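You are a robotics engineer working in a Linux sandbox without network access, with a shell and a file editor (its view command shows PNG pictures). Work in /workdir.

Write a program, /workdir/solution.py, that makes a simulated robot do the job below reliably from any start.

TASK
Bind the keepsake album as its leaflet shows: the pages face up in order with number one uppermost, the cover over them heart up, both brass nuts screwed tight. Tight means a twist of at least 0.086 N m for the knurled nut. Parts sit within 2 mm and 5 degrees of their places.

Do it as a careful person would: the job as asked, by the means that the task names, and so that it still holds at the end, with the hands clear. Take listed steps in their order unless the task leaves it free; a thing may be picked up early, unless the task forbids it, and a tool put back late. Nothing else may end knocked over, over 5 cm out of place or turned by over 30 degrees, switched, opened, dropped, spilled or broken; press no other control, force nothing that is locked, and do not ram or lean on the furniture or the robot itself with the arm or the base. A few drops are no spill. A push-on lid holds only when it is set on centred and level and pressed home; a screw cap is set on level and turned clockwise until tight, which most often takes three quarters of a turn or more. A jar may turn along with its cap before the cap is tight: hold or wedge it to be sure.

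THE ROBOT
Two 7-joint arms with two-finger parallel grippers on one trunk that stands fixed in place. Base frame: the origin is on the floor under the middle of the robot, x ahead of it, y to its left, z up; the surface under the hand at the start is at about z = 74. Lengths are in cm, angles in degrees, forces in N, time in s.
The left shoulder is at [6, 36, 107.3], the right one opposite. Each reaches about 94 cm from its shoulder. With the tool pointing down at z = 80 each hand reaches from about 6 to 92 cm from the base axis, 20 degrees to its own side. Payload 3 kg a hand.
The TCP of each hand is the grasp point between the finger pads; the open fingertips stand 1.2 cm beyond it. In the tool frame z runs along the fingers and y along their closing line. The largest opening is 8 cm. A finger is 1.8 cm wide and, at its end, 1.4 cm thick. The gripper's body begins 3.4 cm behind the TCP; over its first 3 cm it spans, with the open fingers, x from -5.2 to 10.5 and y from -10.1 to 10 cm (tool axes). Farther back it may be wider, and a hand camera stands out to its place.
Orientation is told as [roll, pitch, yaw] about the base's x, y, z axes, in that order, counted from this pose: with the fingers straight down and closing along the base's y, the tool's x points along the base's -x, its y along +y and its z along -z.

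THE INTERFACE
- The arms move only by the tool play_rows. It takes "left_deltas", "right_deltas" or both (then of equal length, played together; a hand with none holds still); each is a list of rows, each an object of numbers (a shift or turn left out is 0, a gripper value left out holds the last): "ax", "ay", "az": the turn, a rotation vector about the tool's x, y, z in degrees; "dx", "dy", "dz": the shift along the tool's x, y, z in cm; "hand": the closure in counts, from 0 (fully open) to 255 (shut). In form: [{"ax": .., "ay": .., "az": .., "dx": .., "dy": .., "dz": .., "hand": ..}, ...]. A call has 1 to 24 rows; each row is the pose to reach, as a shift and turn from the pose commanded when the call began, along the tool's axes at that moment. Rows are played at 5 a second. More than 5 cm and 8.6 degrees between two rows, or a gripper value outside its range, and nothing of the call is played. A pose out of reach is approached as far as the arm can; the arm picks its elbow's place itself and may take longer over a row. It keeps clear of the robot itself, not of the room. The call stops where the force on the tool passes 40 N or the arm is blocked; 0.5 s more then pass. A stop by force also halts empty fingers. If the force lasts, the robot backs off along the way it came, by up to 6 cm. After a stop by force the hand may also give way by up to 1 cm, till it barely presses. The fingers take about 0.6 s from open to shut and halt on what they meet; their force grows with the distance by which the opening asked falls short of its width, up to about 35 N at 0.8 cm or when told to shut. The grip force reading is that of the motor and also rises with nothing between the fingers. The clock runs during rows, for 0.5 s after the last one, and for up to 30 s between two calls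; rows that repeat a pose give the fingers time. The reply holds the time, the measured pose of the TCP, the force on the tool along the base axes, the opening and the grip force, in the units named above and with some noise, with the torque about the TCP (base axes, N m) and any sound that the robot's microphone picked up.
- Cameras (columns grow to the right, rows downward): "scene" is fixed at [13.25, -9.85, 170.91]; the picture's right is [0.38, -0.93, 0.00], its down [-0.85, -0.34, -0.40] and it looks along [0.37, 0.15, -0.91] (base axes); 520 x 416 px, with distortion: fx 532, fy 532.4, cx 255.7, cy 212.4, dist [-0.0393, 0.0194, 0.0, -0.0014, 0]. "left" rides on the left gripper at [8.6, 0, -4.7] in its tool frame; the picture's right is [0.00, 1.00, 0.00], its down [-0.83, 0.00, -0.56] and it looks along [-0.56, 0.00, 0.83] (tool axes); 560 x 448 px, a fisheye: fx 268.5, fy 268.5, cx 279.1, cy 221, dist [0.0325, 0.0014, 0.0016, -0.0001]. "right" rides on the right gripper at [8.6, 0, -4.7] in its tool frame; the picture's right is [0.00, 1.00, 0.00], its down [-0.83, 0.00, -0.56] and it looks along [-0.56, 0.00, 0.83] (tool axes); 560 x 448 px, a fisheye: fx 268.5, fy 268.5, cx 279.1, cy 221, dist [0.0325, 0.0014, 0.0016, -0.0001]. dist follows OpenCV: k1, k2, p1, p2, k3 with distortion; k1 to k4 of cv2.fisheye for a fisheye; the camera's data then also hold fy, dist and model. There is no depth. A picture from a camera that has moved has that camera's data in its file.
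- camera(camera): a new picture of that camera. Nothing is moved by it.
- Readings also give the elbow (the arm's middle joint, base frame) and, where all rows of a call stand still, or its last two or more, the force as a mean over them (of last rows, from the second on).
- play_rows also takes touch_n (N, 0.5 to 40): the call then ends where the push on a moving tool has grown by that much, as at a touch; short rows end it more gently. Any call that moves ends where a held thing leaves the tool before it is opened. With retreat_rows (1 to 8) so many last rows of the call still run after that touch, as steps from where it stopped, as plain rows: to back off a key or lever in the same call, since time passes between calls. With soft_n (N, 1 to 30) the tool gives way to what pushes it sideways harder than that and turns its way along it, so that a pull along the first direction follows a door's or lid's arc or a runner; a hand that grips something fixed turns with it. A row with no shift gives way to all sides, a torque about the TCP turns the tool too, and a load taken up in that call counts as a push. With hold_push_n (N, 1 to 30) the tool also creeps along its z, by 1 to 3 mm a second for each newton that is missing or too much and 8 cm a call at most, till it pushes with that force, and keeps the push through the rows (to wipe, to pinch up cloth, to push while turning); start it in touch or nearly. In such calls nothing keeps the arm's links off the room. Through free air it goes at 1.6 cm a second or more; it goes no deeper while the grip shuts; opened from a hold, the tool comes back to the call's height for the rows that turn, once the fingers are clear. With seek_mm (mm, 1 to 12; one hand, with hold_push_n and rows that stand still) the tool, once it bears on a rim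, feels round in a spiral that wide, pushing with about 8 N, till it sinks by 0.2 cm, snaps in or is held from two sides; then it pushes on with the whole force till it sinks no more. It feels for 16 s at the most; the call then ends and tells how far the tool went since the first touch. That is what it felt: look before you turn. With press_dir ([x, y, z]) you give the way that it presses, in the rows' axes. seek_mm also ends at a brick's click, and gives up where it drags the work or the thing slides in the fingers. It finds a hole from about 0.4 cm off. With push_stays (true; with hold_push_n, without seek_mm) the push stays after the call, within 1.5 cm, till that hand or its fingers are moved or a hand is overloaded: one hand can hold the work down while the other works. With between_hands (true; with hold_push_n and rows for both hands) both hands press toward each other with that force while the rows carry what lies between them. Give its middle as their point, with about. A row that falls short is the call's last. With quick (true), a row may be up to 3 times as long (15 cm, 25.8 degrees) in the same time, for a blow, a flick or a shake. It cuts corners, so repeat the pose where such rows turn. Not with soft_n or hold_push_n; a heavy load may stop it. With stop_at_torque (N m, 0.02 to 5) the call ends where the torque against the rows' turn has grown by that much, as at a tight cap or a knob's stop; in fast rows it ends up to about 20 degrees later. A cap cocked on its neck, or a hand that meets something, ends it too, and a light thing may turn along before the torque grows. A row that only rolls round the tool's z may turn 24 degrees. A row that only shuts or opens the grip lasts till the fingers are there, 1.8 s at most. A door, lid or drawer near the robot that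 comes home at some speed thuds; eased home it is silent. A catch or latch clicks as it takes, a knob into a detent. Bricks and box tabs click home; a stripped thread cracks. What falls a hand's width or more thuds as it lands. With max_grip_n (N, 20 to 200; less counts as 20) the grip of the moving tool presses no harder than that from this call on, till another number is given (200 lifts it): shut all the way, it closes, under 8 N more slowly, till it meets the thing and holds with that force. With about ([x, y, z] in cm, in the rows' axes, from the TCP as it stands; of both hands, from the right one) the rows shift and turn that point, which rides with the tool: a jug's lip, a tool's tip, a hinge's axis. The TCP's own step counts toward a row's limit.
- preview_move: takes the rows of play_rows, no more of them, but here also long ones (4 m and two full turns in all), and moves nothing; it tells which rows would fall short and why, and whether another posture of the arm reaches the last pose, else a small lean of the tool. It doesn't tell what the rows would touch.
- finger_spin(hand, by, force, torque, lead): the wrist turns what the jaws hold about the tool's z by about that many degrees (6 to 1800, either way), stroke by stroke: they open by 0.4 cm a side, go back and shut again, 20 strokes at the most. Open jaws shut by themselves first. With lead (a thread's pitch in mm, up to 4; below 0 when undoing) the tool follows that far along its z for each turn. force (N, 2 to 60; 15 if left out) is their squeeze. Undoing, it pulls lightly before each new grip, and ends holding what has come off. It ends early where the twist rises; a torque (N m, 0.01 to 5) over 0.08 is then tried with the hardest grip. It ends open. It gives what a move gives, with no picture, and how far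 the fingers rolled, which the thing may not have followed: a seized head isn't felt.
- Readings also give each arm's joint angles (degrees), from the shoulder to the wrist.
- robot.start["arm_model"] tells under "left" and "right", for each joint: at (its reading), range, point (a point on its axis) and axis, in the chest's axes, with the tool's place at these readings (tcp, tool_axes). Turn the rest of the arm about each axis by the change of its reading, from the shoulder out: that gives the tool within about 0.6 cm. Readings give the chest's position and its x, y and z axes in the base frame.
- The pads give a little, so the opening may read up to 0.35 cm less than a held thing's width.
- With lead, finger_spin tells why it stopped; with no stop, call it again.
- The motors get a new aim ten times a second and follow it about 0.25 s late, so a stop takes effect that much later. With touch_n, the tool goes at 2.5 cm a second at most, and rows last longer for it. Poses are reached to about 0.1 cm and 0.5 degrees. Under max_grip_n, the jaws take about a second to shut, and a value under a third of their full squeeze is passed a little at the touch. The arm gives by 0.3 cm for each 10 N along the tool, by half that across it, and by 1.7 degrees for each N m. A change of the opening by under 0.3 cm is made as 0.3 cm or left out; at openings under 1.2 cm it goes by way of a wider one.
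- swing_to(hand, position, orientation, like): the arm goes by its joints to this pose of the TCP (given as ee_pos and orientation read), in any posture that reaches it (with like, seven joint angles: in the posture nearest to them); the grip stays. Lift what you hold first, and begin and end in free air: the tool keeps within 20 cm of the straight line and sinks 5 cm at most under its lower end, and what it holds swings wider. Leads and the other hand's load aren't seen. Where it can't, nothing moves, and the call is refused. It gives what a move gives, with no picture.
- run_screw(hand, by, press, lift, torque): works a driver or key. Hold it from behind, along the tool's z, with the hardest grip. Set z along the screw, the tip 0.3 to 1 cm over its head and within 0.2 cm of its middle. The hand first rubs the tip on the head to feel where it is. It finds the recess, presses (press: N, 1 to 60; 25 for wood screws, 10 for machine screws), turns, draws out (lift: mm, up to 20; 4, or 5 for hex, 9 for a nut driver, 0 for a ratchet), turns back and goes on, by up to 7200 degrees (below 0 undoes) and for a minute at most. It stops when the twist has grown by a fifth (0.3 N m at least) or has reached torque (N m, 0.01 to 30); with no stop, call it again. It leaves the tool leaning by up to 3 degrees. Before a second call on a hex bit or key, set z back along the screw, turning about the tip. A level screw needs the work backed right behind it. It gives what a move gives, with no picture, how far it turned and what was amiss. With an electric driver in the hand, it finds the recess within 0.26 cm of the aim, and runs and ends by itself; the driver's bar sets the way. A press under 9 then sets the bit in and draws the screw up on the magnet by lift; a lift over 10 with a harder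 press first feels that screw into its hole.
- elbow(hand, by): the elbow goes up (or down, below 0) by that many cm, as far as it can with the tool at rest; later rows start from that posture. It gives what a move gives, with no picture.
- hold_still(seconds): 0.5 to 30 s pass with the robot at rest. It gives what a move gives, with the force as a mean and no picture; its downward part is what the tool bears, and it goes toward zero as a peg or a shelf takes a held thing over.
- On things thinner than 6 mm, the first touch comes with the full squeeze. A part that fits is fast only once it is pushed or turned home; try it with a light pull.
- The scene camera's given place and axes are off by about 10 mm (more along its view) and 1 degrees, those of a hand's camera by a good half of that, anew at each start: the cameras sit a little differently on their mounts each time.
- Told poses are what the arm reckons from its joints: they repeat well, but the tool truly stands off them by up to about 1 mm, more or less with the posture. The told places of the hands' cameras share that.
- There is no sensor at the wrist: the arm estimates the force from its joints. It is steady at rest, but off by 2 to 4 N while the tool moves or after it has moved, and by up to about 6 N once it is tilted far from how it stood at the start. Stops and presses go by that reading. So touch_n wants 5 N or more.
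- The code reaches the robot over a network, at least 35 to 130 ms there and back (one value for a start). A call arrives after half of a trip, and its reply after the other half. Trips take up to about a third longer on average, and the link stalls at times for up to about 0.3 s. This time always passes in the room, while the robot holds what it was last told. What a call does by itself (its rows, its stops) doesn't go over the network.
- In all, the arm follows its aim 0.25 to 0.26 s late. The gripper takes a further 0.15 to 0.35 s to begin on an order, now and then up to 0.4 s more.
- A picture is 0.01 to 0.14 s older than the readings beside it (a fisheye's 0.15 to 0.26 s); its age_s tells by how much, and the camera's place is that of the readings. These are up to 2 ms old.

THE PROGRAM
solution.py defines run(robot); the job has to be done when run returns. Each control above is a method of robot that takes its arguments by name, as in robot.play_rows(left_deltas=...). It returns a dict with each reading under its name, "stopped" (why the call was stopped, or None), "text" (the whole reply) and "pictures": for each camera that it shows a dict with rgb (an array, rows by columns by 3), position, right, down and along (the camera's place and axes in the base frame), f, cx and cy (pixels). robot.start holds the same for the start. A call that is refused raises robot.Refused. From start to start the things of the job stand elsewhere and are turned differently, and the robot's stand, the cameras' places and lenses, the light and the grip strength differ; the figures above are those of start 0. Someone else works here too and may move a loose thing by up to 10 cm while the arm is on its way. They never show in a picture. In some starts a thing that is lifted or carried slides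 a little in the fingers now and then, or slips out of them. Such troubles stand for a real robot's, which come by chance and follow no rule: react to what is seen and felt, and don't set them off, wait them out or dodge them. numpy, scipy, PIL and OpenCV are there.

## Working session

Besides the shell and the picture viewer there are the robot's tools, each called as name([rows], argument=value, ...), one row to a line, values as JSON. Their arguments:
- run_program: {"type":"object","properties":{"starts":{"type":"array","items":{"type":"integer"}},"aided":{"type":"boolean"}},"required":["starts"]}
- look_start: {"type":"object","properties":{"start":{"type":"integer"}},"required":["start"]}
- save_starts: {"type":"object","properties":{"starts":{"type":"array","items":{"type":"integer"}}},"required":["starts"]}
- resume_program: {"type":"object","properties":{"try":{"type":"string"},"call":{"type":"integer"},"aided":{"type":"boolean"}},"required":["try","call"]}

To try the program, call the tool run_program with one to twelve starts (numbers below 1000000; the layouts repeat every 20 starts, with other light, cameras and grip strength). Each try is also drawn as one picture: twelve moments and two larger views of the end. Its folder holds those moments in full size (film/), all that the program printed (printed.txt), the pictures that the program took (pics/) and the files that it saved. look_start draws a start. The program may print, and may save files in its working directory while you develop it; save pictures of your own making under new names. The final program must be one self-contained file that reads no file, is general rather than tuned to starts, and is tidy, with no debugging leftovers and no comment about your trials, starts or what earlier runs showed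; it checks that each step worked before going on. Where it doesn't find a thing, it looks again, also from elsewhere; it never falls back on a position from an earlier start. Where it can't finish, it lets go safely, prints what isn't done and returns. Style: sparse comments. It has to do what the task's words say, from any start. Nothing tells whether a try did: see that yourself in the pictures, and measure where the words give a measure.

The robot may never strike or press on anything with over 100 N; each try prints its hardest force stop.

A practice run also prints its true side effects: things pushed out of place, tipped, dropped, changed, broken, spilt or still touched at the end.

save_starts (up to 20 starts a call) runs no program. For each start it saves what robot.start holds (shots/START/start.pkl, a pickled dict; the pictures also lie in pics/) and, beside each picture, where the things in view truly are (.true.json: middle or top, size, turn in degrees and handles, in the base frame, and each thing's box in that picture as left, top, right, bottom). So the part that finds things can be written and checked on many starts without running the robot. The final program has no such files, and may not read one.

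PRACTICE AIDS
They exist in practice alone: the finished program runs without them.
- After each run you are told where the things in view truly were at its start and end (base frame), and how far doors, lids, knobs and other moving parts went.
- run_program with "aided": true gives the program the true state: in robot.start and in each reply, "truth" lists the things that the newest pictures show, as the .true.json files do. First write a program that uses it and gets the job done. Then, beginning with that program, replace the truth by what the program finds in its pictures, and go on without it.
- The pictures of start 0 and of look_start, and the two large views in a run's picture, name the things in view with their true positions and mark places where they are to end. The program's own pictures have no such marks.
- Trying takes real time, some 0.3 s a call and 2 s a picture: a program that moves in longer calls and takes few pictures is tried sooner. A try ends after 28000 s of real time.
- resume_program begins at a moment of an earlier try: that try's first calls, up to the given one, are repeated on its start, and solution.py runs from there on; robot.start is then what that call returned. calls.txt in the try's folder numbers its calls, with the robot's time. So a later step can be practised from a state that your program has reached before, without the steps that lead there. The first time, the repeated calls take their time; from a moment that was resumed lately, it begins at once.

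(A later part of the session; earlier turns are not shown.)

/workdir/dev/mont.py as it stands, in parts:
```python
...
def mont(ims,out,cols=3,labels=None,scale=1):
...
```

```bash
cd /workdir && cat dev/lib0.py dev/mont.py dev/t_cal.py && cat solution.py | tail -80
```

```text
import numpy as np, time, pickle
from scipy.spatial.transform import Rotation as Rot
R0=np.diag([-1.,1,-1])
def ori(r=0,p=0,y=0): return Rot.from_euler('xyz',[r,p,y],degrees=True).as_matrix()@R0
class B:
    def __init__(s,robot):
        s.r=robot; s.last=dict(robot.start); s.log=[]; s.yaw={h:robot.start[h+'_orientation'][2] for h in('left','right')}
    def pose(s,h): return np.array(s.last[h+'_ee_pos']),ori(*s.last[h+'_orientation'])
    def call(s,name,**k):
        o=getattr(s.r,name)(**k)
        s.last={**s.last,**{a:b for a,b in o.items() if a not in('pictures',)}}
        for h in s.yaw:
            y=s.last[h+'_orientation'][2]; j=s.last[h+'_joint angles'][6]; g=(j-25)*(1 if h=='left' else -1); s.yaw[h]=g+(y-g+180)%360-180
        return o
    def rows(s,h,p,yaw,pitch,step,turn,hand=None):
        p0,Ra=s.pose(h); a0=np.array([*s.last[h+'_orientation'][:2],s.yaw[h]]); a1=np.array([0,pitch,yaw])
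        d=Ra.T@(np.array(p,float)-p0)
        n=int(max(1,np.ceil(np.linalg.norm(d)/step),np.ceil(np.linalg.norm(a1-a0)/turn)))
        out=[]
        for i in range(1,n+1):
            f=i/n; w=Rot.from_matrix(Ra.T@ori(*(a0+f*(a1-a0)))).as_rotvec(degrees=True)
            r=dict(zip(('dx','dy','dz','ax','ay','az'),map(float,[*(d*f),*w])))
            if hand is not None: r['hand']=hand
            out.append(r)
        return out
    def go(s,h,p,yaw=None,pitch=0,step=4.0,turn=8.0,hand=None,fine=0,**k):
        if yaw is None: yaw=s.yaw[h]
        for _ in range(6):
            rows=s.rows(h,p,yaw,pitch,step,turn,hand)
            o=s.call('play_rows',**{h+'_deltas':rows[:20]+rows[:20][-1:]},**k)
            if o['stopped']: print('STOP',o['stopped']); return o
            if 'out of reach' in o['text']: print('SHORT',h,p,yaw,[l for l in o['text'].split('\n') if 'out of reach' in l]); raise RuntimeError
            if len(rows)<=20:
                if fine and np.linalg.norm(s.pose(h)[0]-p)>0.03: fine-=1; continue
                return o
    def grip(s,h,w,**k): return s.call('play_rows',**{h+'_deltas':[{'hand':float(np.clip(255*(1-w/8),0,255))}]*2},**k)
    def snap(s,c,tag):
        o=s.call('camera',camera=c); s.log.append((tag,c,o['pictures'][c],dict(s.last))); return o
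    def st(s,h,tag): print(tag,*[s.last.get(h+k) for k in('_ee_pos','_orientation','_ft_force','_width','_grip_force','_joint angles')])
    def tr(s,n): return [t for t in s.last['truth'] if t['name']==n]
    def save(s): pickle.dump(s.log,open('log.pkl','wb'))
import sys,pickle
from PIL import Image,ImageDraw
def mont(ims,out,cols=3,labels=None,scale=1):
    ims=[Image.fromarray(i) if not isinstance(i,Image.Image) else i for i in ims]
    if scale!=1: ims=[i.resize((int(i.width*scale),int(i.height*scale)),Image.LANCZOS) for i in ims]
    w=max(i.width for i in ims);h=max(i.height for i in ims)
    W=Image.new('RGB',(w*cols,h*((len(ims)+cols-1)//cols)))
    for k,i in enumerate(ims):
        W.paste(i,(k%cols*w,k//cols*h))
        if labels: ImageDraw.Draw(W).text((k%cols*w+3,k//cols*h+3),str(labels[k]),fill=(255,255,0))
    W.save(out)
if __name__=='__main__':
    L=pickle.load(open(sys.argv[1]+'/log.pkl','rb'))
    if len(sys.argv)>3: L=[L[int(i)] for i in sys.argv[3].split(',')]
    mont([l[2]['rgb'] for l in L],'dev/m.png',int(sys.argv[2]),[l[0] for l in L])
import sys,pickle,time
sys.path.insert(0,'/workdir/dev')
exec(open('/workdir/src/a_head.py').read()+open('/workdir/src/b_vision.py').read())
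from mont import mont
np.set_printoptions(precision=3,suppress=True,linewidth=200)
def mk(l,m):
    c=l[1];r=l[3];o=r[c+'_orientation']
    return View(l[2],m,Pose(tool_axes(o[2],o[1],o[0]),np.array(r[c+'_ee_pos'])),r[c+'_width'])
def draw(shape,pose,v,k=2,crop=None):
    im=cv2.resize(np.uint8(255*(v.rgb/255)**0.75),None,fx=k,fy=k,interpolation=cv2.INTER_CUBIC)
    e=find_edges(shape,pose,v,2)
    if e is not None:
        p,uv,n,w=e; q=v.project(pose(p))
        for a,b,c in zip(q,uv,w):
            cv2.circle(im,tuple(np.int32(np.round((a+.5)*k-.5))),1,(0,255,255) if c>0.3 and np.linalg.norm(a-b)<1 else (255,0,0),-1)
        if crop: im=cv2.getRectSubPix(im,(crop[0]*k,crop[1]*k),tuple(map(float,(q.min(0)+q.max(0))/2*k)))
    return im
if __name__=='__main__':
  ims=[]
  for s in (6,11,17,12):
    L=pickle.load(open(f'/workdir/runs/005_start{s}/log.pkl','rb'))
    T={t['name']:t['centre'] for l in L for t in l[3]['truth']}
    for c,sh in (('left',SHEETS[1]),('right',SHEETS[3])):
        m=Mount(); v=mk([l for l in L if l[1]==c][0],m); t=time.time()
        ch=Chart((50,0),np.array([25,50]),76.2,3); learn_cast(v,ch)
        r={q.name:search_sheet(q,v,ch,range(0,360,10)) for q in SHEETS+[BACK]}
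        print(s,c,m.cast,[(k,round(float(a),2),np.round(b.p[:2],0).tolist(),round(heading(b.R[:,0]))) for k,(a,b) in r.items()],round(time.time()-t,1))
        V=[mk(l,m) for l in L if l[0]=='cal' and l[1]==c]; g=r[sh.name][1]
        F=[]
        for v in V:
            sc,p=search_sheet(sh,v,Chart(g.p,11,76.2,6),heading(g.R[:,0])+np.arange(-9,10,3)); f=fit(sh,p,[v],[1,1,1,3,3,5],(10,8,5,3,2)); F.append(f)
        print('   ',[round(f.share,2) for f in F])
        def res(x):
            return np.concatenate([((v.told.nudged(x[6:])@v.told.inverse()@f.pose)([[6,2,0],[6,-2,0],[-6,2,0],[-6,-2,0]])-g.nudged(x[:6])([[6,2,0],[6,-2,0],[-6,2,0],[-6,-2,0]])).ravel() for v,f in zip(V,F)])
        q=least_squares(res,np.zeros(12),loss='soft_l1',f_scale=0.1); m.offset=q.x[6:]; print('   ',m.offset,np.abs(q.fun).mean())
        f=fit(sh,g.nudged(q.x[:6]),V,[1,1,1,3,3,5],(5,3,2,2),m); print('   ',m.offset,f.share,f.pose.p,T[sh.name],rotvec(f.pose.R@turn([0,0,-90])),round(time.time()-t,1))
        print('   ',np.array([fit(sh,f.pose,[v],[1,1,1,.01,.01,5],(3,2)).pose.p-f.pose.p for v in V]).T)
        ims.append(draw(sh,f.pose,V[3],1))
  mont(ims,'/workdir/dev/m.png',4)
import numpy as np, time, pickle
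from scipy.spatial.transform import Rotation as Rot
R0=np.diag([-1.,1,-1])
def ori(r=0,p=0,y=0): return Rot.from_euler('xyz',[r,p,y],degrees=True).as_matrix()@R0
class B:
    def __init__(s,robot):
        s.r=robot; s.last=dict(robot.start); s.log=[]; s.yaw={h:robot.start[h+'_orientation'][2] for h in('left','right')}
    def pose(s,h): return np.array(s.last[h+'_ee_pos']),ori(*s.last[h+'_orientation'])
    def call(s,name,**k):
        o=getattr(s.r,name)(**k)
        s.last={**s.last,**{a:b for a,b in o.items() if a not in('pictures',)}}
        for h in s.yaw:
            y=s.last[h+'_orientation'][2]; j=s.last[h+'_joint angles'][6]; g=(j-25)*(1 if h=='left' else -1); s.yaw[h]=g+(y-g+180)%360-180
        return o
    def rows(s,h,p,yaw,pitch,step,turn,hand=None):
        p0,Ra=s.pose(h); a0=np.array([*s.last[h+'_orientation'][:2],s.yaw[h]]); a1=np.array([0,pitch,yaw])
        d=Ra.T@(np.array(p,float)-p0)
        n=int(max(1,np.ceil(np.linalg.norm(d)/step),np.ceil(np.linalg.norm(a1-a0)/turn)))
        out=[]
        for i in range(1,n+1):
            f=i/n; w=Rot.from_matrix(Ra.T@ori(*(a0+f*(a1-a0)))).as_rotvec(degrees=True)
            r=dict(zip(('dx','dy','dz','ax','ay','az'),map(float,[*(d*f),*w])))
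            if hand is not None: r['hand']=hand
            out.append(r)
        return out
    def go(s,h,p,yaw=None,pitch=0,step=4.0,turn=8.0,hand=None,fine=0,**k):
        if yaw is None: yaw=s.yaw[h]
        for _ in range(6):
            rows=s.rows(h,p,yaw,pitch,step,turn,hand)
            o=s.call('play_rows',**{h+'_deltas':rows[:20]+rows[:20][-1:]},**k)
            if o['stopped']: print('STOP',o['stopped']); return o
            if 'out of reach' in o['text']: print('SHORT',h,p,yaw,[l for l in o['text'].split('\n') if 'out of reach' in l]); raise RuntimeError
            if len(rows)<=20:
                if fine and np.linalg.norm(s.pose(h)[0]-p)>0.03: fine-=1; continue
                return o
    def grip(s,h,w,**k): return s.call('play_rows',**{h+'_deltas':[{'hand':float(np.clip(255*(1-w/8),0,255))}]*2},**k)
    def snap(s,c,tag):
        o=s.call('camera',camera=c); s.log.append((tag,c,o['pictures'][c],dict(s.last))); return o
    def st(s,h,tag): print(tag,*[s.last.get(h+k) for k in('_ee_pos','_orientation','_ft_force','_width','_grip_force','_joint angles')])
    def tr(s,n): return [t for t in s.last['truth'] if t['name']==n]
    def save(s): pickle.dump(s.log,open('log.pkl','wb'))
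def run(robot):
    b=B(robot)
    try: main(b)
    finally: b.save()
def main(b):
    T={t['name']:np.array(t['centre']) for t in b.last['truth']}
    C=T['back cover with posts']
    b.go('left',[46,28,100],-90); b.snap('left','survey')
    b.go('right',[46,-28,100],90); b.snap('right','survey'); b.snap('scene','survey')
    for h,c,V in (('right',T['page one'],[(90,86,0),(0,86,0),(0,87,25),(0,87,-20),(-45,86,0),(-90,86,0),(-90,80,0)]),('left',T['page three'],[(-180,86,0),(-135,86,0),(-90,86,0),(-90,80,0),(0,86,0),(0,87,25),(0,87,-20)])):
        for y,z,p in V:
            o=np.radians(y); f=(z-76)*np.tan(np.radians(p))*0.8
            b.go(h,[c[0]+f*np.cos(o),c[1]+f*np.sin(o),z],y,p); b.snap(h,'cal'); b.st(h,'cal')
        b.go(h,[C[0]-6,C[1]+(14 if h=='left' else -14),80],0); b.grip(h,0)
        b.go(h,[C[0]-6,C[1]+(14 if h=='left' else -14),76.7],0); 
        b.go(h,[C[0]-6,C[1]+(14 if h=='left' else -14),75.7],0,step=0.1,touch_n=7); b.st(h,'touch')
        b.call('play_rows',**{h+'_deltas':[{'dz':0.2}]*4}); b.st(h,'press')
        b.go(h,[C[0]-6,C[1]+(14 if h=='left' else -14),88],0,hand=0)
        b.go(h,[50,C[1]+(32 if h=='left' else -32),100],0); b.call('elbow',hand=h,by=10); b.st(h,'park')
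    seen=[np.array(t['centre']) for l in b.log for t in l[3]['truth'] if t['name']=='knurled nut']
    nuts=[]
    for n in seen:
        if all(np.linalg.norm(n-m)>1 for m in nuts): nuts.append(n)
    for n in nuts:
        h='left' if (n[1]>C[1]-6 or n[0]<33 and n[1]>-20) else 'right'
        for y,z,back in ((0,88,4),(0,81,4),(-60 if h=='left' else 60,81,2),(-120 if h=='left' else 120,81,2)):
            o=np.radians(y)
            try: b.go(h,[n[0]+back*np.cos(o),n[1]+back*np.sin(o),z],y)
            except RuntimeError: pass
            b.snap(h,'nut'); b.st(h,'nut')
        p=b.pose(h)[0]; b.go(h,[p[0]+4,p[1],92]); b.go(h,[50,C[1]+(32 if h=='left' else -32),100],0); b.call('elbow',hand=h,by=10); b.st(h,'park')
```

```bash
cd /workdir && cat runs/003_start2/solution.py | tail -75; cat runs/003_start2/printed.txt | cut -c1-260 | head -120; nproc; free -g
```

```text
        s.r=robot; s.last=dict(robot.start); s.log=[]; s.yaw={h:robot.start[h+'_orientation'][2] for h in('left','right')}
    def pose(s,h): return np.array(s.last[h+'_ee_pos']),ori(*s.last[h+'_orientation'])
    def call(s,name,**k):
        o=getattr(s.r,name)(**k)
        s.last={**s.last,**{a:b for a,b in o.items() if a not in('pictures',)}}
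        for h in s.yaw:
            y=s.last[h+'_orientation'][2]; s.yaw[h]+=(y-s.yaw[h]+180)%360-180
        return o
    def rows(s,h,p,yaw,pitch,step,turn,hand=None):
        p0,Ra=s.pose(h); a0=np.array([*s.last[h+'_orientation'][:2],s.yaw[h]]); a1=np.array([0,pitch,yaw])
        d=Ra.T@(np.array(p,float)-p0)
        n=int(max(1,np.ceil(np.linalg.norm(d)/step),np.ceil(np.linalg.norm(a1-a0)/turn)))
        out=[]
        for i in range(1,n+1):
            f=i/n; w=Rot.from_matrix(Ra.T@ori(*(a0+f*(a1-a0)))).as_rotvec(degrees=True)
            r=dict(zip(('dx','dy','dz','ax','ay','az'),map(float,[*(d*f),*w])))
            if hand is not None: r['hand']=hand
            out.append(r)
        return out
    def go(s,h,p,yaw=None,pitch=0,step=4.0,turn=8.0,hand=None,fine=0,**k):
        if yaw is None: yaw=s.yaw[h]
        for _ in range(6):
            rows=s.rows(h,p,yaw,pitch,step,turn,hand)
            o=s.call('play_rows',**{h+'_deltas':rows[:20]},**k)
            if o['stopped']: print('STOP',o['stopped']); return o
            if 'out of reach' in o['text']: print('SHORT',h,p,yaw,[l for l in o['text'].split('\n') if 'out of reach' in l]); raise RuntimeError
            if len(rows)<=20:
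                if fine and np.linalg.norm(s.pose(h)[0]-p)>0.03: fine-=1; continue
                return o
    def grip(s,h,w,**k): return s.call('play_rows',**{h+'_deltas':[{'hand':float(np.clip(255*(1-w/8),0,255))}]*2},**k)
    def snap(s,c,tag):
        o=s.call('camera',camera=c); s.log.append((tag,c,o['pictures'][c],dict(s.last))); return o
    def st(s,h,tag): print(tag,*[s.last.get(h+k) for k in('_ee_pos','_orientation','_ft_force','_width','_grip_force','_joint angles')])
    def tr(s,n): return [t for t in s.last['truth'] if t['name']==n]
    def save(s): pickle.dump(s.log,open('log.pkl','wb'))
def run(robot):
    b=B(robot)
    try: main(b)
    finally: b.save()
def main(b):
    T={t['name']:np.array(t['centre']) for t in b.last['truth']}
    nuts=[np.array(t['centre']) for t in b.tr('knurled nut')]
    C=T['back cover with posts']
    park={'left':[42,38,95],'right':[42,-40,95]}
    for h in park: b.go(h,park[h],-90 if h=='left' else -60)
    top=75.3
    for name,h in (('page four','right'),('page three','left'),('page two','left'),('page one','right'),('front cover','left')):
        c=T[name]
        b.go(h,[c[0],c[1],84],-90); b.grip(h,7.2); b.snap(h,name+' above')
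        b.go(h,[c[0],c[1],75.9+1.2-0.3],-90,step=2,fine=2); b.st(h,'down'); b.snap(h,name+' down')
        o=b.grip(h,0,max_grip_n=20); b.st(h,'grip'); b.snap(h,name+' grip')
        b.go(h,[c[0],c[1],80],-90,step=1.5); b.snap(h,name+' lifted'); print(b.tr(name))
        b.go(h,[C[0],C[1]-2.8,79.2],-90,step=3,fine=2); b.st(h,'before'); b.snap(h,name+' before'); print(b.tr(name))
        t=np.array(b.tr(name)[0]['centre']); e=t[:2]-b.pose(h)[0][:2]
        b.go(h,[C[0]-e[0],C[1]-e[1],79.0],-90,step=1,fine=2); b.snap(h,name+' over'); b.st(h,'over')
        b.go(h,[C[0]-e[0],C[1]-e[1],top+1.35],-90,step=0.3,touch_n=6); b.st(h,'low'); b.snap(h,name+' low'); print(b.tr(name))
        b.grip(h,6.6); b.snap(h,name+' open')
        b.go(h,[C[0],C[1],81],-90); b.snap(h,name+' done'); print(b.tr(name))
        b.go(h,park[h],-90 if h=='left' else -60)
        top+=0.3
    h='left'
    for c,sx in zip(nuts,(1,-1)):
        b.go(h,[c[0],c[1],84],0); b.grip(h,3.5); b.snap(h,'nut above')
        b.go(h,[c[0],c[1],74.9+1.2+0.3],0,step=2,fine=2); b.snap(h,'nut down')
        b.grip(h,0,max_grip_n=20); b.st(h,'grip'); b.snap(h,'nut grip')
        b.go(h,[c[0],c[1],80],0,step=1.5); b.snap(h,'nut lifted')
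        P=[C[0]+1.9*sx,C[1]+5.8]
        b.go(h,[P[0]+3,P[1],80],0,step=3); b.snap(h,'nut before')
        b.go(h,[*P,79.6],0,step=1,fine=2); b.snap(h,'nut over'); print(b.tr('knurled nut'))
        o=b.go(h,[*P,78.0],0,step=0.15,touch_n=6); b.st(h,'touch'); b.snap(h,'nut touch'); print(b.tr('knurled nut'))
        for i in range(2):
            o=b.call('finger_spin',hand=h,by=1800,lead=1.0,torque=0.12,force=15); print(o['text']); b.snap(h,'spun'); print(b.tr('knurled nut'))
            if o['stopped']: break
        p=b.pose(h)[0]; b.go(h,[p[0],p[1],84]); b.snap(h,'after')
    b.go(h,park[h],-60)
down [57.7, -20.59, 76.82] [0.0, 0.1, -89.8] [0.1, 0.0, 0.4] 7.2 0.1 [19.0, 31.0, -2.1, 127.4, 3.3, 21.6, 104.0]
grip [57.7, -20.6, 76.77] [0.0, 0.1, -89.9] [-0.9, 0.7, 0.7] 5.55 18.0 [19.1, 31.0, -2.1, 127.4, 3.2, 21.6, 104.1]
[{'name': 'page four', 'centre': [57.7, -20.6, 79.3], 'size': [14.0, 5.6, 0.3], 'yaw': -90.0, 'tilt': 0, 'foot_top_z': [79.2, 79.5]}]
before [50.19, 1.58, 79.21] [-0.1, -0.2, -90.0] [0.8, -0.5, -1.2] 5.55 18.1 [67.5, 35.7, -26.0, 118.3, 28.5, 32.3, 111.3]
[{'name': 'page four', 'centre': [50.2, 1.6, 78.5], 'size': [14.0, 5.6, 0.3], 'yaw': -90.0, 'tilt': 0, 'foot_top_z': [78.3, 78.7]}]
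over [50.19, 4.37, 79.0] [0.4, 0.1, -90.0] [-0.1, -1.4, -0.3] 5.55 17.4 [71.2, 38.9, -28.2, 114.3, 31.6, 34.0, 111.7]
STOP stopped in row 8 (right hand): the force on the tool changed by as much as was asked; the commanded pose now lies on the row's line, as far along as the tool got
low [50.22, 4.42, 76.64] [-0.1, 0.3, -90.0] [0.0, 0.2, 0.4] 5.55 17.8 [69.3, 41.8, -26.0, 112.9, 33.3, 32.7, 110.5]
[{'name': 'page four', 'centre': [50.2, 4.4, 75.9], 'size': [14.0, 5.6, 0.3], 'yaw': -90.0, 'tilt': 0, 'foot_top_z': [75.7, 76.1]}]
[{'name': 'page four', 'centre': [50.2, 4.4, 75.6], 'size': [14.0, 5.6, 0.3], 'yaw': -90.0, 'tilt': 0, 'foot_top_z': [75.4, 75.7]}]
STOP stopped in row 12 (right hand): the arm was blocked; the commanded pose is now the measured one
down [47.66, 29.39, 76.77] [0.0, 0.2, -90.0] [0.6, 0.8, 1.5] 7.2 0.0 [18.7, 20.9, -6.8, 149.5, 12.9, 10.0, -90.3]
grip [47.66, 29.43, 76.74] [-0.1, -0.3, -89.9] [-0.6, 0.0, 1.4] 5.55 18.4 [17.3, 20.9, -5.6, 149.5, 13.7, 10.0, -91.3]
[{'name': 'page three', 'centre': [47.7, 29.3, 79.4], 'size': [14.0, 5.6, 0.3], 'yaw': -90.0, 'tilt': 1, 'foot_top_z': [79.1, 79.7]}]
before [50.22, 1.56, 79.12] [0.1, 0.2, -90.1] [-0.6, -1.6, 0.6] 5.55 18.5 [46.1, 30.1, -7.5, 123.9, 7.8, 26.5, -57.5]
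[{'name': 'page three', 'centre': [50.2, 1.6, 78.5], 'size': [14.0, 5.6, 0.3], 'yaw': -90.0, 'tilt': 1, 'foot_top_z': [78.2, 78.8]}]
over [50.24, 4.32, 79.0] [0.1, 0.1, -89.7] [-2.0, 0.6, -0.3] 5.55 18.2 [43.8, 28.5, -7.3, 127.2, 8.0, 24.7, -59.7]
low [50.26, 4.41, 76.99] [0.1, 0.0, -90.2] [-0.8, 0.9, 0.6] 5.55 17.9 [42.7, 31.3, -6.3, 126.5, 8.5, 22.5, -60.7]
[{'name': 'page three', 'centre': [50.3, 4.4, 76.4], 'size': [14.0, 5.6, 0.3], 'yaw': -90.0, 'tilt': 1, 'foot_top_z': [76.1, 76.6]}]
[{'name': 'page three', 'centre': [50.3, 4.3, 75.9], 'size': [14.0, 5.6, 0.3], 'yaw': -90.0, 'tilt': 0, 'foot_top_z': [75.7, 76.1]}]
down [57.71, 29.49, 76.78] [-0.2, -0.4, -89.9] [-0.5, -0.3, -0.3] 7.25 0.0 [22.9, 30.3, -13.3, 130.4, 19.8, 21.3, -97.1]
grip [57.72, 29.5, 76.77] [-0.2, -0.4, -89.9] [-0.5, -0.1, -0.4] 5.55 17.9 [22.9, 30.3, -13.3, 130.4, 19.8, 21.3, -97.1]
[{'name': 'page two', 'centre': [57.7, 29.3, 79.4], 'size': [14.0, 5.6, 0.3], 'yaw': -90.0, 'tilt': 1, 'foot_top_z': [79.1, 79.6]}]
before [50.19, 1.59, 79.21] [-0.2, -0.3, -89.7] [-1.2, 0.2, 0.6] 5.55 17.4 [51.9, 30.5, -12.9, 123.7, 15.1, 27.3, -62.5]
[{'name': 'page two', 'centre': [50.2, 1.5, 78.5], 'size': [14.0, 5.6, 0.3], 'yaw': -90.0, 'tilt': 1, 'foot_top_z': [78.3, 78.8]}]
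over [50.23, 4.47, 79.01] [0.0, -0.3, -89.8] [0.1, -0.3, 0.7] 5.55 18.0 [51.1, 29.1, -14.1, 127.2, 16.7, 25.3, -66.3]
low [50.23, 4.48, 77.25] [0.0, 0.2, -90.3] [-0.1, 0.6, 2.3] 5.55 18.3 [50.5, 31.7, -13.2, 126.3, 17.0, 23.7, -66.7]
[{'name': 'page two', 'centre': [50.2, 4.4, 76.6], 'size': [14.0, 5.6, 0.3], 'yaw': -90.0, 'tilt': 1, 'foot_top_z': [76.3, 76.9]}]
[{'name': 'page two', 'centre': [50.2, 4.4, 76.2], 'size': [14.0, 5.6, 0.3], 'yaw': -90.0, 'tilt': 0, 'foot_top_z': [76.1, 76.4]}]
down [47.72, -20.52, 76.81] [-0.1, -0.2, -90.0] [-0.3, 1.1, 0.4] 7.25 0.0 [56.2, 26.8, -28.1, 142.7, 42.7, 18.0, 79.4]
grip [47.7, -20.56, 76.81] [-0.1, -0.2, -90.0] [0.5, 2.1, -0.2] 5.55 18.1 [56.1, 26.8, -28.0, 142.8, 42.7, 18.0, 79.3]
[{'name': 'page one', 'centre': [47.6, -20.6, 79.3], 'size': [14.0, 5.6, 0.3], 'yaw': -90.0, 'tilt': 1, 'foot_top_z': [79.0, 79.5]}]
before [50.21, 1.53, 79.24] [-0.2, 0.3, -90.2] [-1.6, 1.1, 0.3] 5.55 17.7 [71.7, 37.0, -30.1, 118.1, 34.0, 33.4, 107.6]
[{'name': 'page one', 'centre': [50.2, 1.5, 78.5], 'size': [14.0, 5.6, 0.3], 'yaw': -90.0, 'tilt': 1, 'foot_top_z': [78.2, 78.8]}]
over [50.18, 4.49, 78.99] [-0.3, -0.1, -89.7] [0.5, 1.0, -0.7] 5.55 18.1 [72.5, 39.6, -29.6, 113.5, 33.0, 35.6, 110.6]
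low [50.23, 4.38, 77.63] [0.3, 0.2, -90.2] [0.3, 1.0, 2.8] 5.55 18.4 [71.6, 41.1, -28.5, 113.4, 34.4, 33.6, 110.1]
[{'name': 'page one', 'centre': [50.2, 4.3, 76.9], 'size': [14.0, 5.6, 0.3], 'yaw': -90.0, 'tilt': 1, 'foot_top_z': [76.7, 77.1]}]
[{'name': 'page one', 'centre': [50.2, 4.4, 76.6], 'size': [14.0, 5.6, 0.3], 'yaw': -90.0, 'tilt': 0, 'foot_top_z': [76.4, 76.8]}]
STOP stopped in row 12 (right hand): the arm was blocked (forearm on something outside); the commanded pose is now the measured one
down [37.75, 29.33, 76.71] [0.0, 0.0, -89.8] [-0.4, 0.0, 0.7] 7.25 0.1 [26.6, 15.3, -4.0, 163.5, 42.7, 1.6, -109.7]
grip [37.75, 29.33, 76.7] [0.0, 0.0, -89.9] [-0.4, 0.0, 0.8] 5.55 17.8 [26.6, 15.3, -4.0, 163.5, 42.7, 1.6, -109.8]
[{'name': 'front cover', 'centre': [37.7, 29.5, 79.5], 'size': [14.0, 5.6, 0.4], 'yaw': -90.0, 'tilt': 1, 'foot_top_z': [79.2, 79.7]}]
before [50.19, 1.65, 79.25] [-0.1, -0.2, -90.3] [-1.3, -1.2, 1.0] 5.55 17.5 [60.0, 31.8, -20.5, 123.3, 23.2, 28.5, -68.5]
[{'name': 'front cover', 'centre': [50.2, 1.7, 78.7], 'size': [14.0, 5.6, 0.4], 'yaw': -90.0, 'tilt': 1, 'foot_top_z': [78.5, 78.9]}]
over [50.13, 4.3, 79.0] [-0.1, -0.1, -90.2] [-0.3, -0.6, 1.0] 5.55 18.0 [59.2, 30.5, -21.3, 126.5, 24.5, 26.8, -71.8]
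STOP stopped in row 4 (left hand): the force on the tool changed by as much as was asked; the commanded pose now lies on the row's line, as far along as the tool got
low [50.17, 4.35, 77.94] [-0.1, -0.1, -90.3] [-0.8, -0.6, -0.7] 5.55 18.1 [58.2, 32.0, -20.2, 126.1, 25.2, 25.7, -72.4]
[{'name': 'front cover', 'centre': [50.2, 4.4, 77.3], 'size': [14.0, 5.6, 0.4], 'yaw': -90.0, 'tilt': 1, 'foot_top_z': [77.1, 77.6]}]
[{'name': 'front cover', 'centre': [50.2, 4.4, 76.9], 'size': [14.0, 5.6, 0.4], 'yaw': -90.0, 'tilt': 0, 'foot_top_z': [76.7, 77.1]}]
grip [60.23, 4.6, 76.41] [0.2, -0.4, 0.0] [-0.9, 0.2, -0.5] 1.7 19.8 [55.0, 45.1, -25.1, 106.6, 30.9, 34.9, 10.6]
[{'name': 'knurled nut', 'centre': [52.2, 10.3, 78.7], 'size': [1.8, 1.8, 1.3], 'yaw': -167.0, 'tilt': 0, 'foot_top_z': [78.1, 79.4]}, {'name': 'knurled nut', 'centre': [44.0, 9.4, 75.5], 'size': [1.8, 1.8, 1.3], 'yaw': 101.0, 'tilt': 0, 'foot_top_z': [74.9, 7
STOP stopped in row 5 (left hand): the force on the tool changed by as much as was asked; the commanded pose now lies on the row's line, as far along as the tool got
touch [52.07, 10.24, 79.13] [0.2, -0.1, 0.0] [-0.5, -0.2, 1.0] 1.7 20.1 [60.4, 30.4, -27.9, 129.2, 31.0, 26.9, 7.6]
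[{'name': 'knurled nut', 'centre': [52.1, 10.2, 78.3], 'size': [1.8, 1.8, 1.3], 'yaw': -167.0, 'tilt': 0, 'foot_top_z': [77.6, 78.9]}, {'name': 'knurled nut', 'centre': [44.0, 9.4, 75.5], 'size': [1.8, 1.8, 1.3], 'yaw': 101.0, 'tilt': 0, 'foot_top_z': [74.9, 7
t: 203.7
left_ee_pos: [52.07, 10.14, 78.94]
left_orientation: [-0.2, -0.7, 99.1]
left_ft_force: [-1.2, 1.2, -0.6]
left_mean force: [-1.43, 1.06, -0.66]
left_wrist_torque: [-0.12, 0.01, -0.07]
left_width: 2.8
left_grip_force: 0.1
left_joint angles: [-19.2, 38.8, 44.9, 126.6, -51.4, 35.5, -196.6]
left_elbow: [30.89, 38.5, 128.29]
right_ee_pos: [43.19, -34.3, 92.94]
right_orientation: [0.5, 0.0, -63.4]
right_ft_force: [0.2, 1.5, -0.4]
right_mean force: [0.24, 1.39, -0.49]
right_wrist_torque: [-0.16, 0.2, 0.13]
right_width: 6.65
right_grip_force: 0.1
right_joint angles: [49.5, -24.0, -51.6, 159.1, -29.5, 39.8, 87.2]
right_elbow: [5.58, -46.41, 138.29]
chest position: [-0.01, 0.01, 107.31]
chest axes: [[1.0, 0.0, 0.0], [0.0, 1.0, 0.0], [0.0, 0.0, 1.0]]
stops so far: 2
fingers rolled: 1160.0
strokes: 7
[{'name': 'knurled nut', 'centre': [52.1, 10.2, 77.9], 'size': [1.8, 1.8, 1.3], 'yaw': 114.0, 'tilt': 0, 'foot_top_z': [77.3, 78.6]}, {'name': 'knurled nut', 'centre': [44.0, 9.4, 75.5], 'size': [1.8, 1.8, 1.3], 'yaw': 101.0, 'tilt': 0, 'foot_top_z': [74.9, 76
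t: 265.7
left_ee_pos: [52.08, 10.15, 78.89]
left_orientation: [0.0, 1.4, -95.1]
left_ft_force: [-0.7, 0.2, 1.4]
left_mean force: [-0.76, 0.15, 1.37]
left_wrist_torque: [0.09, -0.1, 0.09]
left_width: 2.8
left_grip_force: 0.0
left_joint angles: [8.0, 28.7, 19.1, 129.2, -24.2, 26.0, -48.2]
left_elbow: [27.4, 30.29, 131.29]
right_ee_pos: [43.2, -34.3, 92.94]
right_orientation: [0.5, 0.0, -63.4]
right_ft_force: [-1.0, 0.7, 0.1]
right_mean force: [-1.05, 0.76, 0.21]
right_wrist_torque: [-0.11, 0.01, 0.0]
right_width: 6.65
right_grip_force: 0.0
right_joint angles: [49.3, -23.9, -51.5, 159.1, -29.4, 39.7, 87.1]
right_elbow: [5.58, -46.41, 138.29]
chest position: [-0.01, 0.01, 107.31]
chest axes: [[1.0, 0.0, 0.0], [0.0, 1.0, 0.0], [0.0, 0.0, 1.0]]
stops so far: 2
fingers rolled: 555.0
strokes: 7
stopped: the twist at the wrist rose to the torque asked for
[{'name': 'knurled nut', 'centre': [52.1, 10.2, 77.8], 'size': [1.8, 1.8, 1.3], 'yaw': -62.0, 'tilt': 0, 'foot_top_z': [77.1, 78.4]}, {'name': 'knurled nut', 'centre': [44.0, 9.4, 75.5], 'size': [1.8, 1.8, 1.3], 'yaw': 101.0, 'tilt': 0, 'foot_top_z': [74.9, 76
SHORT left [np.float64(44.0), np.float64(9.4), 84] 0 ['left hand out of reach, approached as far as the arm can: row 6 (row 6: joint 7 at its end (1 is at the shoulder); short by 0.2 cm and 6.0 degrees)']
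Traceback (most recent call last):
  File "solution.py", line 44, in run
    try: main(b)
         ~~~~^^^
  File "solution.py", line 69, in main
    b.go(h,[c[0],c[1],84],0); b.grip(h,3.5); b.snap(h,'nut above')
    ~~~~^^^^^^^^^^^^^^^^^^^^
  File "solution.py", line 32, in go
    if 'out of reach' in o['text']: print('SHORT',h,p,yaw,[l for l in o['text'].split('\n') if 'out of reach' in l]); raise RuntimeError
                                                                                                                      ^^^^^^^^^^^^^^^^^^
2
               total        used        free      shared  buff/cache   available
Mem:               3           0           3           0           0           3
Swap:              0           0           0
```

View /workdir/start0/pics/000_scene.png

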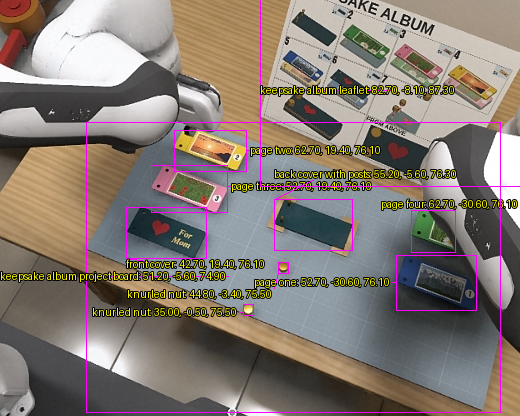

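```bash
cd /workdir && python3 -c "
import pickle,json,pprint
s=pickle.load(open('shots/0/start.pkl','rb'))
print(s.keys()); pprint.pprint(s['arm_model'],width=200)
for k in s:
    if k not in('arm_model','pictures','text'): print(k,s[k])
"; cat dev/lay.py; python3 dev/lay.py 2>&1 | head -60
```

```text
dict_keys(['stopped', 'text', 't', 'left_ee_pos', 'left_orientation', 'left_ft_force', 'left_wrist_torque', 'left_width', 'left_grip_force', 'left_joint angles', 'left_elbow', 'right_ee_pos', 'right_orientation', 'right_ft_force', 'right_wrist_torque', 'right_width', 'right_grip_force', 'right_joint angles', 'right_elbow', 'chest position', 'chest axes', 'pictures', 'arm_model'])
{'left': {'at': [10.05, -4.94, 7.94, 136.18, 0.9, 48.69, 17.4],
          'axis': [[0.0, 0.0, -1.0], [0.1746, 0.9846, 0.0], [0.0847, -0.015, -0.9963], [0.3084, 0.9512, 0.0119], [-0.7171, 0.2243, 0.6599], [0.2986, 0.9544, 0.0001], [-0.0004, 0.0, 1.0]],
          'point': [[6.0, 36.0, 0.0], [6.0, 36.0, 0.0], [3.32, 36.47, 31.48], [11.14, 33.93, 32.19], [43.83, 23.57, 13.05], [43.83, 23.57, 13.05], [52.24, 20.94, 2.35]],
          'range': [[-164.0, 164.0], [-99.0, 99.0], [-164.0, 164.0], [6.0, 174.0], [-164.0, 164.0], [-33.0, 179.0], [-209.0, 119.0]],
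          'slides': [False, False, False, False, False, False, False],
          'tcp': [52.24, 20.94, -7.65],
          'tool_axes': [[-1.0, -0.0004, -0.0004], [-0.0004, 1.0, 0.0], [0.0004, 0.0, -1.0]]},
 'right': {'at': [5.7, -10.44, 4.42, 134.41, 0.96, 56.0, 9.48],
           'axis': [[0.0, 0.0, 1.0], [-0.0993, 0.9951, 0.0], [-0.1803, -0.018, 0.9835], [-0.1744, 0.9846, -0.014], [0.8177, 0.1369, -0.5591], [-0.1652, 0.9863, -0.0001], [0.0001, -0.0001, -1.0]],
           'point': [[6.0, -36.0, 0.0], [6.0, -36.0, 0.0], [0.3, -36.57, 31.08], [8.29, -35.13, 32.57], [44.22, -28.98, 17.94], [44.22, -28.98, 17.94], [52.9, -27.52, 7.24]],
           'range': [[-164.0, 164.0], [-99.0, 99.0], [-164.0, 164.0], [6.0, 174.0], [-164.0, 164.0], [-33.0, 179.0], [-209.0, 119.0]],
           'slides': [False, False, False, False, False, False, False],
           'tcp': [52.9, -27.52, -2.76],
           'tool_axes': [[-1.0, -0.0005, -0.0001], [-0.0005, 1.0, -0.0001], [0.0001, -0.0001, -1.0]]}}
stopped None
t 0.0
left_ee_pos [52.23, 20.95, 99.66]
left_orientation [0.0, 0.0, 0.0]
left_ft_force [0.0, 0.0, 0.0]
left_wrist_torque [0.0, 0.0, 0.0]
left_width 7.99
left_grip_force 0.0
left_joint angles [10.1, -4.9, 7.9, 136.2, 0.9, 48.7, 17.4]
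left_elbow [11.09, 33.89, 139.49]
right_ee_pos [52.9, -27.5, 104.53]
right_orientation [0.0, 0.0, 0.1]
right_ft_force [0.0, 0.0, 0.0]
right_wrist_torque [0.0, 0.0, 0.0]
right_width 7.99
right_grip_force 0.0
right_joint angles [5.7, -10.4, 4.4, 134.4, 1.0, 56.0, 9.5]
right_elbow [8.29, -35.1, 139.9]
chest position [-0.01, 0.01, 107.3]
chest axes [[1.0, 0.0004, 0.0], [-0.0004, 1.0, 0.0], [0.0, 0.0, 1.0]]
import json,pickle,sys
from PIL import Image
for s in range(20):
    th={}
    for c in ['scene','left','right']:
        for t in json.load(open(f'shots/{s}/pics/000_{c}.true.json'))['things']:
            th[(t['name'],tuple(t['centre']))]=t
    d=pickle.load(open(f'shots/{s}/start.pkl','rb'))
    print('---',s,d['left_ee_pos'],d['right_ee_pos'],d['left_orientation'],d['pictures']['scene']['position'],d['chest position'])
    for k,t in th.items(): print('   ',t['name'],t['centre'],t['size'],t['yaw'],t['tilt'],t['foot_top_z'])
for g in range(2):
  W=Image.new('RGB',(520*4,416*3))
  for i in range(12):
    s=g*12+i
    if s<20: W.paste(Image.open(f'shots/{s}/pics/000_scene.png'),(i%4*520,i//4*416))
  W.save(f'dev/scenes{g}.png')
--- 0 [52.23, 20.95, 99.66] [52.9, -27.5, 104.53] [0.0, 0.0, 0.0] [ 13.25  -9.85 170.91] [-0.01, 0.01, 107.3]
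    page four [62.7, -30.6, 76.1] [14.0, 5.6, 0.3] -90.0 0 [75.9, 76.2]
    page three [52.7, 19.4, 76.1] [14.0, 5.6, 0.3] -90.0 0 [75.9, 76.2]
    page two [62.7, 19.4, 76.1] [14.0, 5.6, 0.3] -90.0 0 [75.9, 76.2]
    page one [52.7, -30.6, 76.1] [14.0, 5.6, 0.3] -90.0 0 [75.9, 76.2]
    front cover [42.7, 19.4, 76.1] [14.0, 5.6, 0.4] -90.0 0 [75.9, 76.3]
    knurled nut [35.0, -0.5, 75.5] [1.8, 1.8, 1.3] -69.0 0 [74.9, 76.2]
    knurled nut [44.8, -3.4, 75.5] [1.8, 1.8, 1.3] -28.0 0 [74.9, 76.2]
    back cover with posts [55.2, -5.6, 76.3] [14.0, 5.6, 2.8] -90.0 0 [74.9, 77.7]
    keepsake album project board [51.2, -5.6, 74.9] [76.0, 34.0, 1.9] -90.0 0 [74.0, 75.9]
    cardboard base [71.0, 42.4, 74.5] [10.6, 23.8, 1.0] 90.0 0 [74.0, 75.0]
    keepsake album leaflet [82.7, -8.1, 87.3] [42.0, 19.3, 26.5] -94.0 0 [74.0, 100.5]
--- 1 [53.34, 37.99, 108.66] [60.48, -17.03, 98.75] [0.0, 0.0, 0.0] [ 16.82  76.17 138.43] [-0.02, 0.02, 107.31]
    page four [57.7, -20.6, 76.1] [14.0, 5.6, 0.3] -90.0 0 [75.9, 76.2]
    page three [47.7, 29.4, 76.1] [14.0, 5.6, 0.3] -90.0 0 [75.9, 76.2]
    page two [57.7, 29.4, 76.1] [14.0, 5.6, 0.3] -90.0 0 [75.9, 76.2]
    page one [47.7, -20.6, 76.1] [14.0, 5.6, 0.3] -90.0 0 [75.9, 76.2]
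    front cover [37.7, 29.4, 76.1] [14.0, 5.6, 0.4] -90.0 0 [75.9, 76.3]
    knurled nut [52.3, -8.5, 75.5] [1.8, 1.8, 1.3] -155.0 0 [74.9, 76.2]
    knurled nut [29.8, -11.3, 75.5] [1.8, 1.8, 1.3] 12.0 0 [74.9, 76.2]
    keepsake album leaflet [78.4, 3.2, 87.3] [42.0, 19.3, 26.5] -97.0 0 [74.0, 100.5]
    back cover with posts [50.2, 4.4, 76.3] [14.0, 5.6, 2.8] -90.0 0 [74.9, 77.7]
    keepsake album project board [46.2, 4.4, 74.9] [76.0, 34.0, 1.9] -90.0 0 [74.0, 75.9]
    cardboard base [72.7, 50.7, 74.5] [10.6, 23.8, 1.0] 84.0 0 [74.0, 75.0]
--- 2 [45.38, 30.8, 109.18] [52.84, -9.76, 104.46] [0.0, 0.0, 0.1] [ 10.04  10.44 172.18] [-0.01, 0.01, 107.31]
    page four [57.7, -20.6, 76.1] [14.0, 5.6, 0.3] -90.0 0 [75.9, 76.2]
    page three [47.7, 29.4, 76.1] [14.0, 5.6, 0.3] -90.0 0 [75.9, 76.2]
    page two [57.7, 29.4, 76.1] [14.0, 5.6, 0.3] -90.0 0 [75.9, 76.2]
    page one [47.7, -20.6, 76.1] [14.0, 5.6, 0.3] -90.0 0 [75.9, 76.2]
    front cover [37.7, 29.4, 76.1] [14.0, 5.6, 0.4] -90.0 0 [75.9, 76.3]
    knurled nut [60.3, 4.6, 75.5] [1.8, 1.8, 1.3] -167.0 0 [74.9, 76.2]
    knurled nut [44.0, 9.4, 75.5] [1.8, 1.8, 1.3] 101.0 0 [74.9, 76.2]
    back cover with posts [50.2, 4.4, 76.3] [14.0, 5.6, 2.8] -90.0 0 [74.9, 77.7]
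    keepsake album project board [46.2, 4.4, 74.9] [76.0, 34.0, 1.9] -90.0 0 [74.0, 75.9]
    keepsake album leaflet [77.3, 10.7, 87.3] [42.0, 19.3, 26.5] -91.0 0 [74.0, 100.5]
    cardboard base [55.9, 54.9, 74.5] [10.6, 23.8, 1.0] 102.0 0 [74.0, 75.0]
--- 3 [54.09, 20.38, 101.32] [55.36, -37.84, 102.51] [0.0, 0.0, 0.0] [  8.75 -18.43 173.28] [0.0, 0.01, 107.3]
    page four [62.7, -30.6, 76.1] [14.0, 5.6, 0.3] -90.0 0 [75.9, 76.2]
    page three [52.7, 19.4, 76.1] [14.0, 5.6, 0.3] -90.0 0 [75.9, 76.2]
    page two [62.7, 19.4, 76.1] [14.0, 5.6, 0.3] -90.0 0 [75.9, 76.2]
    page one [52.7, -30.6, 76.1] [14.0, 5.6, 0.3] -90.0 0 [75.9, 76.2]
    front cover [42.7, 19.4, 76.1] [14.0, 5.6, 0.4] -90.0 0 [75.9, 76.3]
    knurled nut [41.3, -7.2, 75.5] [1.8, 1.8, 1.3] -17.0 0 [74.9, 76.2]
    knurled nut [36.1, -36.0, 75.5] [1.8, 1.8, 1.3] 135.0 0 [74.9, 76.2]
    back cover with posts [55.2, -5.6, 76.3] [14.0, 5.6, 2.8] -90.0 0 [74.9, 77.7]
    keepsake album project board [51.2, -5.6, 74.9] [76.0, 34.0, 1.9] -90.0 0 [74.0, 75.9]
    cardboard base [73.6, 45.0, 74.5] [10.6, 23.8, 1.0] 80.0 0 [74.0, 75.0]
    keepsake album leaflet [82.2, -10.3, 87.3] [42.0, 19.3, 26.5] -87.0 0 [74.0, 100.5]
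--- 4 [63.71, 25.06, 100.16] [59.16, -22.74, 107.6] [0.0, -0.1, 0.0] [ 21.79  78.09 117.17] [-0.01, -0.01, 107.29]
    page four [57.7, -25.6, 76.1] [14.0, 5.6, 0.3] -90.0 0 [75.9, 76.2]
    page three [47.7, 24.4, 76.1] [14.0, 5.6, 0.3] -90.0 0 [75.9, 76.2]
    page two [57.7, 24.4, 76.1] [14.0, 5.6, 0.3] -90.0 0 [75.9, 76.2]
    page one [47.7, -25.6, 76.1] [14.0, 5.6, 0.3] -90.0 0 [75.9, 76.2]
    front cover [37.7, 24.4, 76.1] [14.0, 5.6, 0.4] -90.0 0 [75.9, 76.3]
    knurled nut [35.0, -26.1, 75.5] [1.8, 1.8, 1.3] 33.0 0 [74.9, 76.2]
    knurled nut [60.4, -15.3, 75.5] [1.8, 1.8, 1.3] -40.0 0 [74.9, 76.2]
    keepsake album leaflet [78.7, 3.7, 87.3] [42.0, 19.3, 26.5] -92.0 0 [74.0, 100.5]
    cardboard base [69.3, 50.0, 74.5] [10.6, 23.8, 1.0] 94.0 0 [74.0, 75.0]
    back cover with posts [50.2, -0.6, 76.3] [14.0, 5.6, 2.8] -90.0 0 [74.9, 77.7]
    keepsake album project board [46.2, -0.6, 74.9] [76.0, 34.0, 1.9] -90.0 0 [74.0, 75.9]
```

```bash
cd /workdir && python3 - <<'E'
import json,pickle
for s in range(20):
    th={}
    for c in ['scene','left','right']:
        for t in json.load(open(f'shots/{s}/pics/000_{c}.true.json'))['things']:
            th[(t['name'],tuple(t['centre']))]=t
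    b=[t for t in th.values() if 'back' in t['name']][0]['centre']
    d=pickle.load(open(f'shots/{s}/start.pkl','rb'))
    print(s,b[:2],[(t['centre'],t['tilt'],[round(t['centre'][i]-b[i],1) for i in (0,1)]) for t in th.values() if 'nut' in t['name']],[ (t['name'],t['centre'][:2]) for t in th.values() if not any(k in t['name'] for k in('page','cover','nut','board b','project','leaflet'))], d['left_ee_pos'],d['right_ee_pos'])
E
python3 - <<'E'
import pickle,sys
sys.path.insert(0,'/workdir/dev')
from mont import mont
ims=[];lab=[]
for s in (6,11,17,12):
    L=pickle.load(open(f'/workdir/runs/005_start{s}/log.pkl','rb'))
    N=[l for l in L if l[0]=='nut']
    for i in (0,1,4,5):
        if i<len(N): ims.append(N[i][2]['rgb']); lab.append(f'{s} {i} {N[i][1]}')
mont(ims,'/workdir/dev/m.png',4,lab,0.85)
E
```

```text
0 [55.2, -5.6] [([35.0, -0.5, 75.5], 0, [-20.2, 5.1]), ([44.8, -3.4, 75.5], 0, [-10.4, 2.2])] [] [52.23, 20.95, 99.66] [52.9, -27.5, 104.53]
1 [50.2, 4.4] [([52.3, -8.5, 75.5], 0, [2.1, -12.9]), ([29.8, -11.3, 75.5], 0, [-20.4, -15.7])] [] [53.34, 37.99, 108.66] [60.48, -17.03, 98.75]
2 [50.2, 4.4] [([60.3, 4.6, 75.5], 0, [10.1, 0.2]), ([44.0, 9.4, 75.5], 0, [-6.2, 5.0])] [] [45.38, 30.8, 109.18] [52.84, -9.76, 104.46]
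3 [55.2, -5.6] [([41.3, -7.2, 75.5], 0, [-13.9, -1.6]), ([36.1, -36.0, 75.5], 0, [-19.1, -30.4])] [] [54.09, 20.38, 101.32] [55.36, -37.84, 102.51]
4 [50.2, -0.6] [([35.0, -26.1, 75.5], 0, [-15.2, -25.5]), ([60.4, -15.3, 75.5], 0, [10.2, -14.7])] [] [63.71, 25.06, 100.16] [59.16, -22.74, 107.6]
5 [50.2, -5.6] [([38.7, -12.6, 75.5], 0, [-11.5, -7.0]), ([30.8, -11.7, 75.5], 0, [-19.4, -6.1])] [] [58.16, 17.48, 105.4] [49.28, -22.85, 108.95]
6 [50.2, -5.6] [([37.8, -17.5, 75.5], 0, [-12.4, -11.9]), ([28.1, -25.0, 74.9], 85, [-22.1, -19.4])] [] [56.92, 12.41, 99.34] [58.51, -30.03, 101.63]
7 [50.2, -5.6] [([55.5, -10.9, 75.5], 0, [5.3, -5.3]), ([29.5, -23.1, 75.5], 0, [-20.7, -17.5])] [] [62.4, 23.03, 108.83] [46.54, -29.5, 104.57]
8 [50.2, 4.4] [([42.5, -5.8, 75.5], 0, [-7.7, -10.2]), ([33.5, -1.8, 75.5], 0, [-16.7, -6.2])] [] [48.1, 26.84, 101.31] [48.03, -6.85, 104.44]
9 [50.2, 4.4] [([41.4, -26.7, 75.5], 0, [-8.8, -31.1]), ([50.8, -10.4, 75.5], 0, [0.6, -14.8])] [] [55.91, 35.59, 105.86] [55.64, -19.79, 105.07]
10 [55.2, -0.6] [([40.5, 3.2, 75.5], 0, [-14.7, 3.8]), ([38.5, -27.1, 75.5], 0, [-16.7, -26.5])] [] [53.19, 23.82, 101.51] [53.67, -26.83, 106.26]
11 [55.2, -5.6] [([30.9, 3.0, 74.6], 180, [-24.3, 8.6]), ([35.7, -5.3, 75.5], 0, [-19.5, 0.3])] [] [50.44, 17.47, 100.87] [65.09, -21.48, 103.06]
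12 [50.2, -0.6] [([41.1, -1.6, 75.5], 0, [-9.1, -1.0]), ([64.4, -26.4, 74.6], 0, [14.2, -25.8])] [] [49.09, 21.63, 103.1] [47.8, -23.34, 103.46]
13 [50.2, -0.6] [([41.1, -17.5, 75.5], 0, [-9.1, -16.9]), ([61.7, -10.6, 75.5], 0, [11.5, -10.0])] [] [51.28, 28.2, 107.11] [59.45, -17.41, 106.13]
14 [50.2, -10.6] [([37.4, -16.9, 75.5], 0, [-12.8, -6.3]), ([48.1, -25.8, 75.5], 0, [-2.1, -15.2])] [] [53.43, 16.75, 102.5] [51.81, -41.1, 102.9]
15 [50.2, 4.4] [([56.5, -5.0, 75.5], 0, [6.3, -9.4]), ([33.5, 2.8, 75.5], 0, [-16.7, -1.6])] [] [54.38, 34.52, 101.49] [51.08, -12.91, 99.76]
16 [50.2, 4.4] [([47.6, -30.7, 75.5], 0, [-2.6, -35.1]), ([35.6, -4.1, 75.5], 0, [-14.6, -8.5])] [] [46.96, 24.85, 108.03] [52.3, -12.39, 105.45]
17 [50.2, 4.4] [([28.3, -23.9, 74.9], 90, [-21.9, -28.3]), ([28.3, -13.7, 74.6], 0, [-21.9, -18.1])] [] [43.02, 27.98, 100.39] [57.73, -16.98, 101.35]
18 [60.2, 4.4] [([50.0, 11.5, 75.5], 0, [-10.2, 7.1]), ([53.4, -2.6, 75.5], 0, [-6.8, -7.0])] [] [55.44, 29.68, 103.47] [57.58, -18.54, 104.23]
19 [50.2, 4.4] [([33.6, -22.5, 75.5], 0, [-16.6, -26.9]), ([48.8, -6.4, 75.5], 0, [-1.4, -10.8])] [] [50.31, 36.59, 102.68] [61.88, -17.0, 108.05]
```

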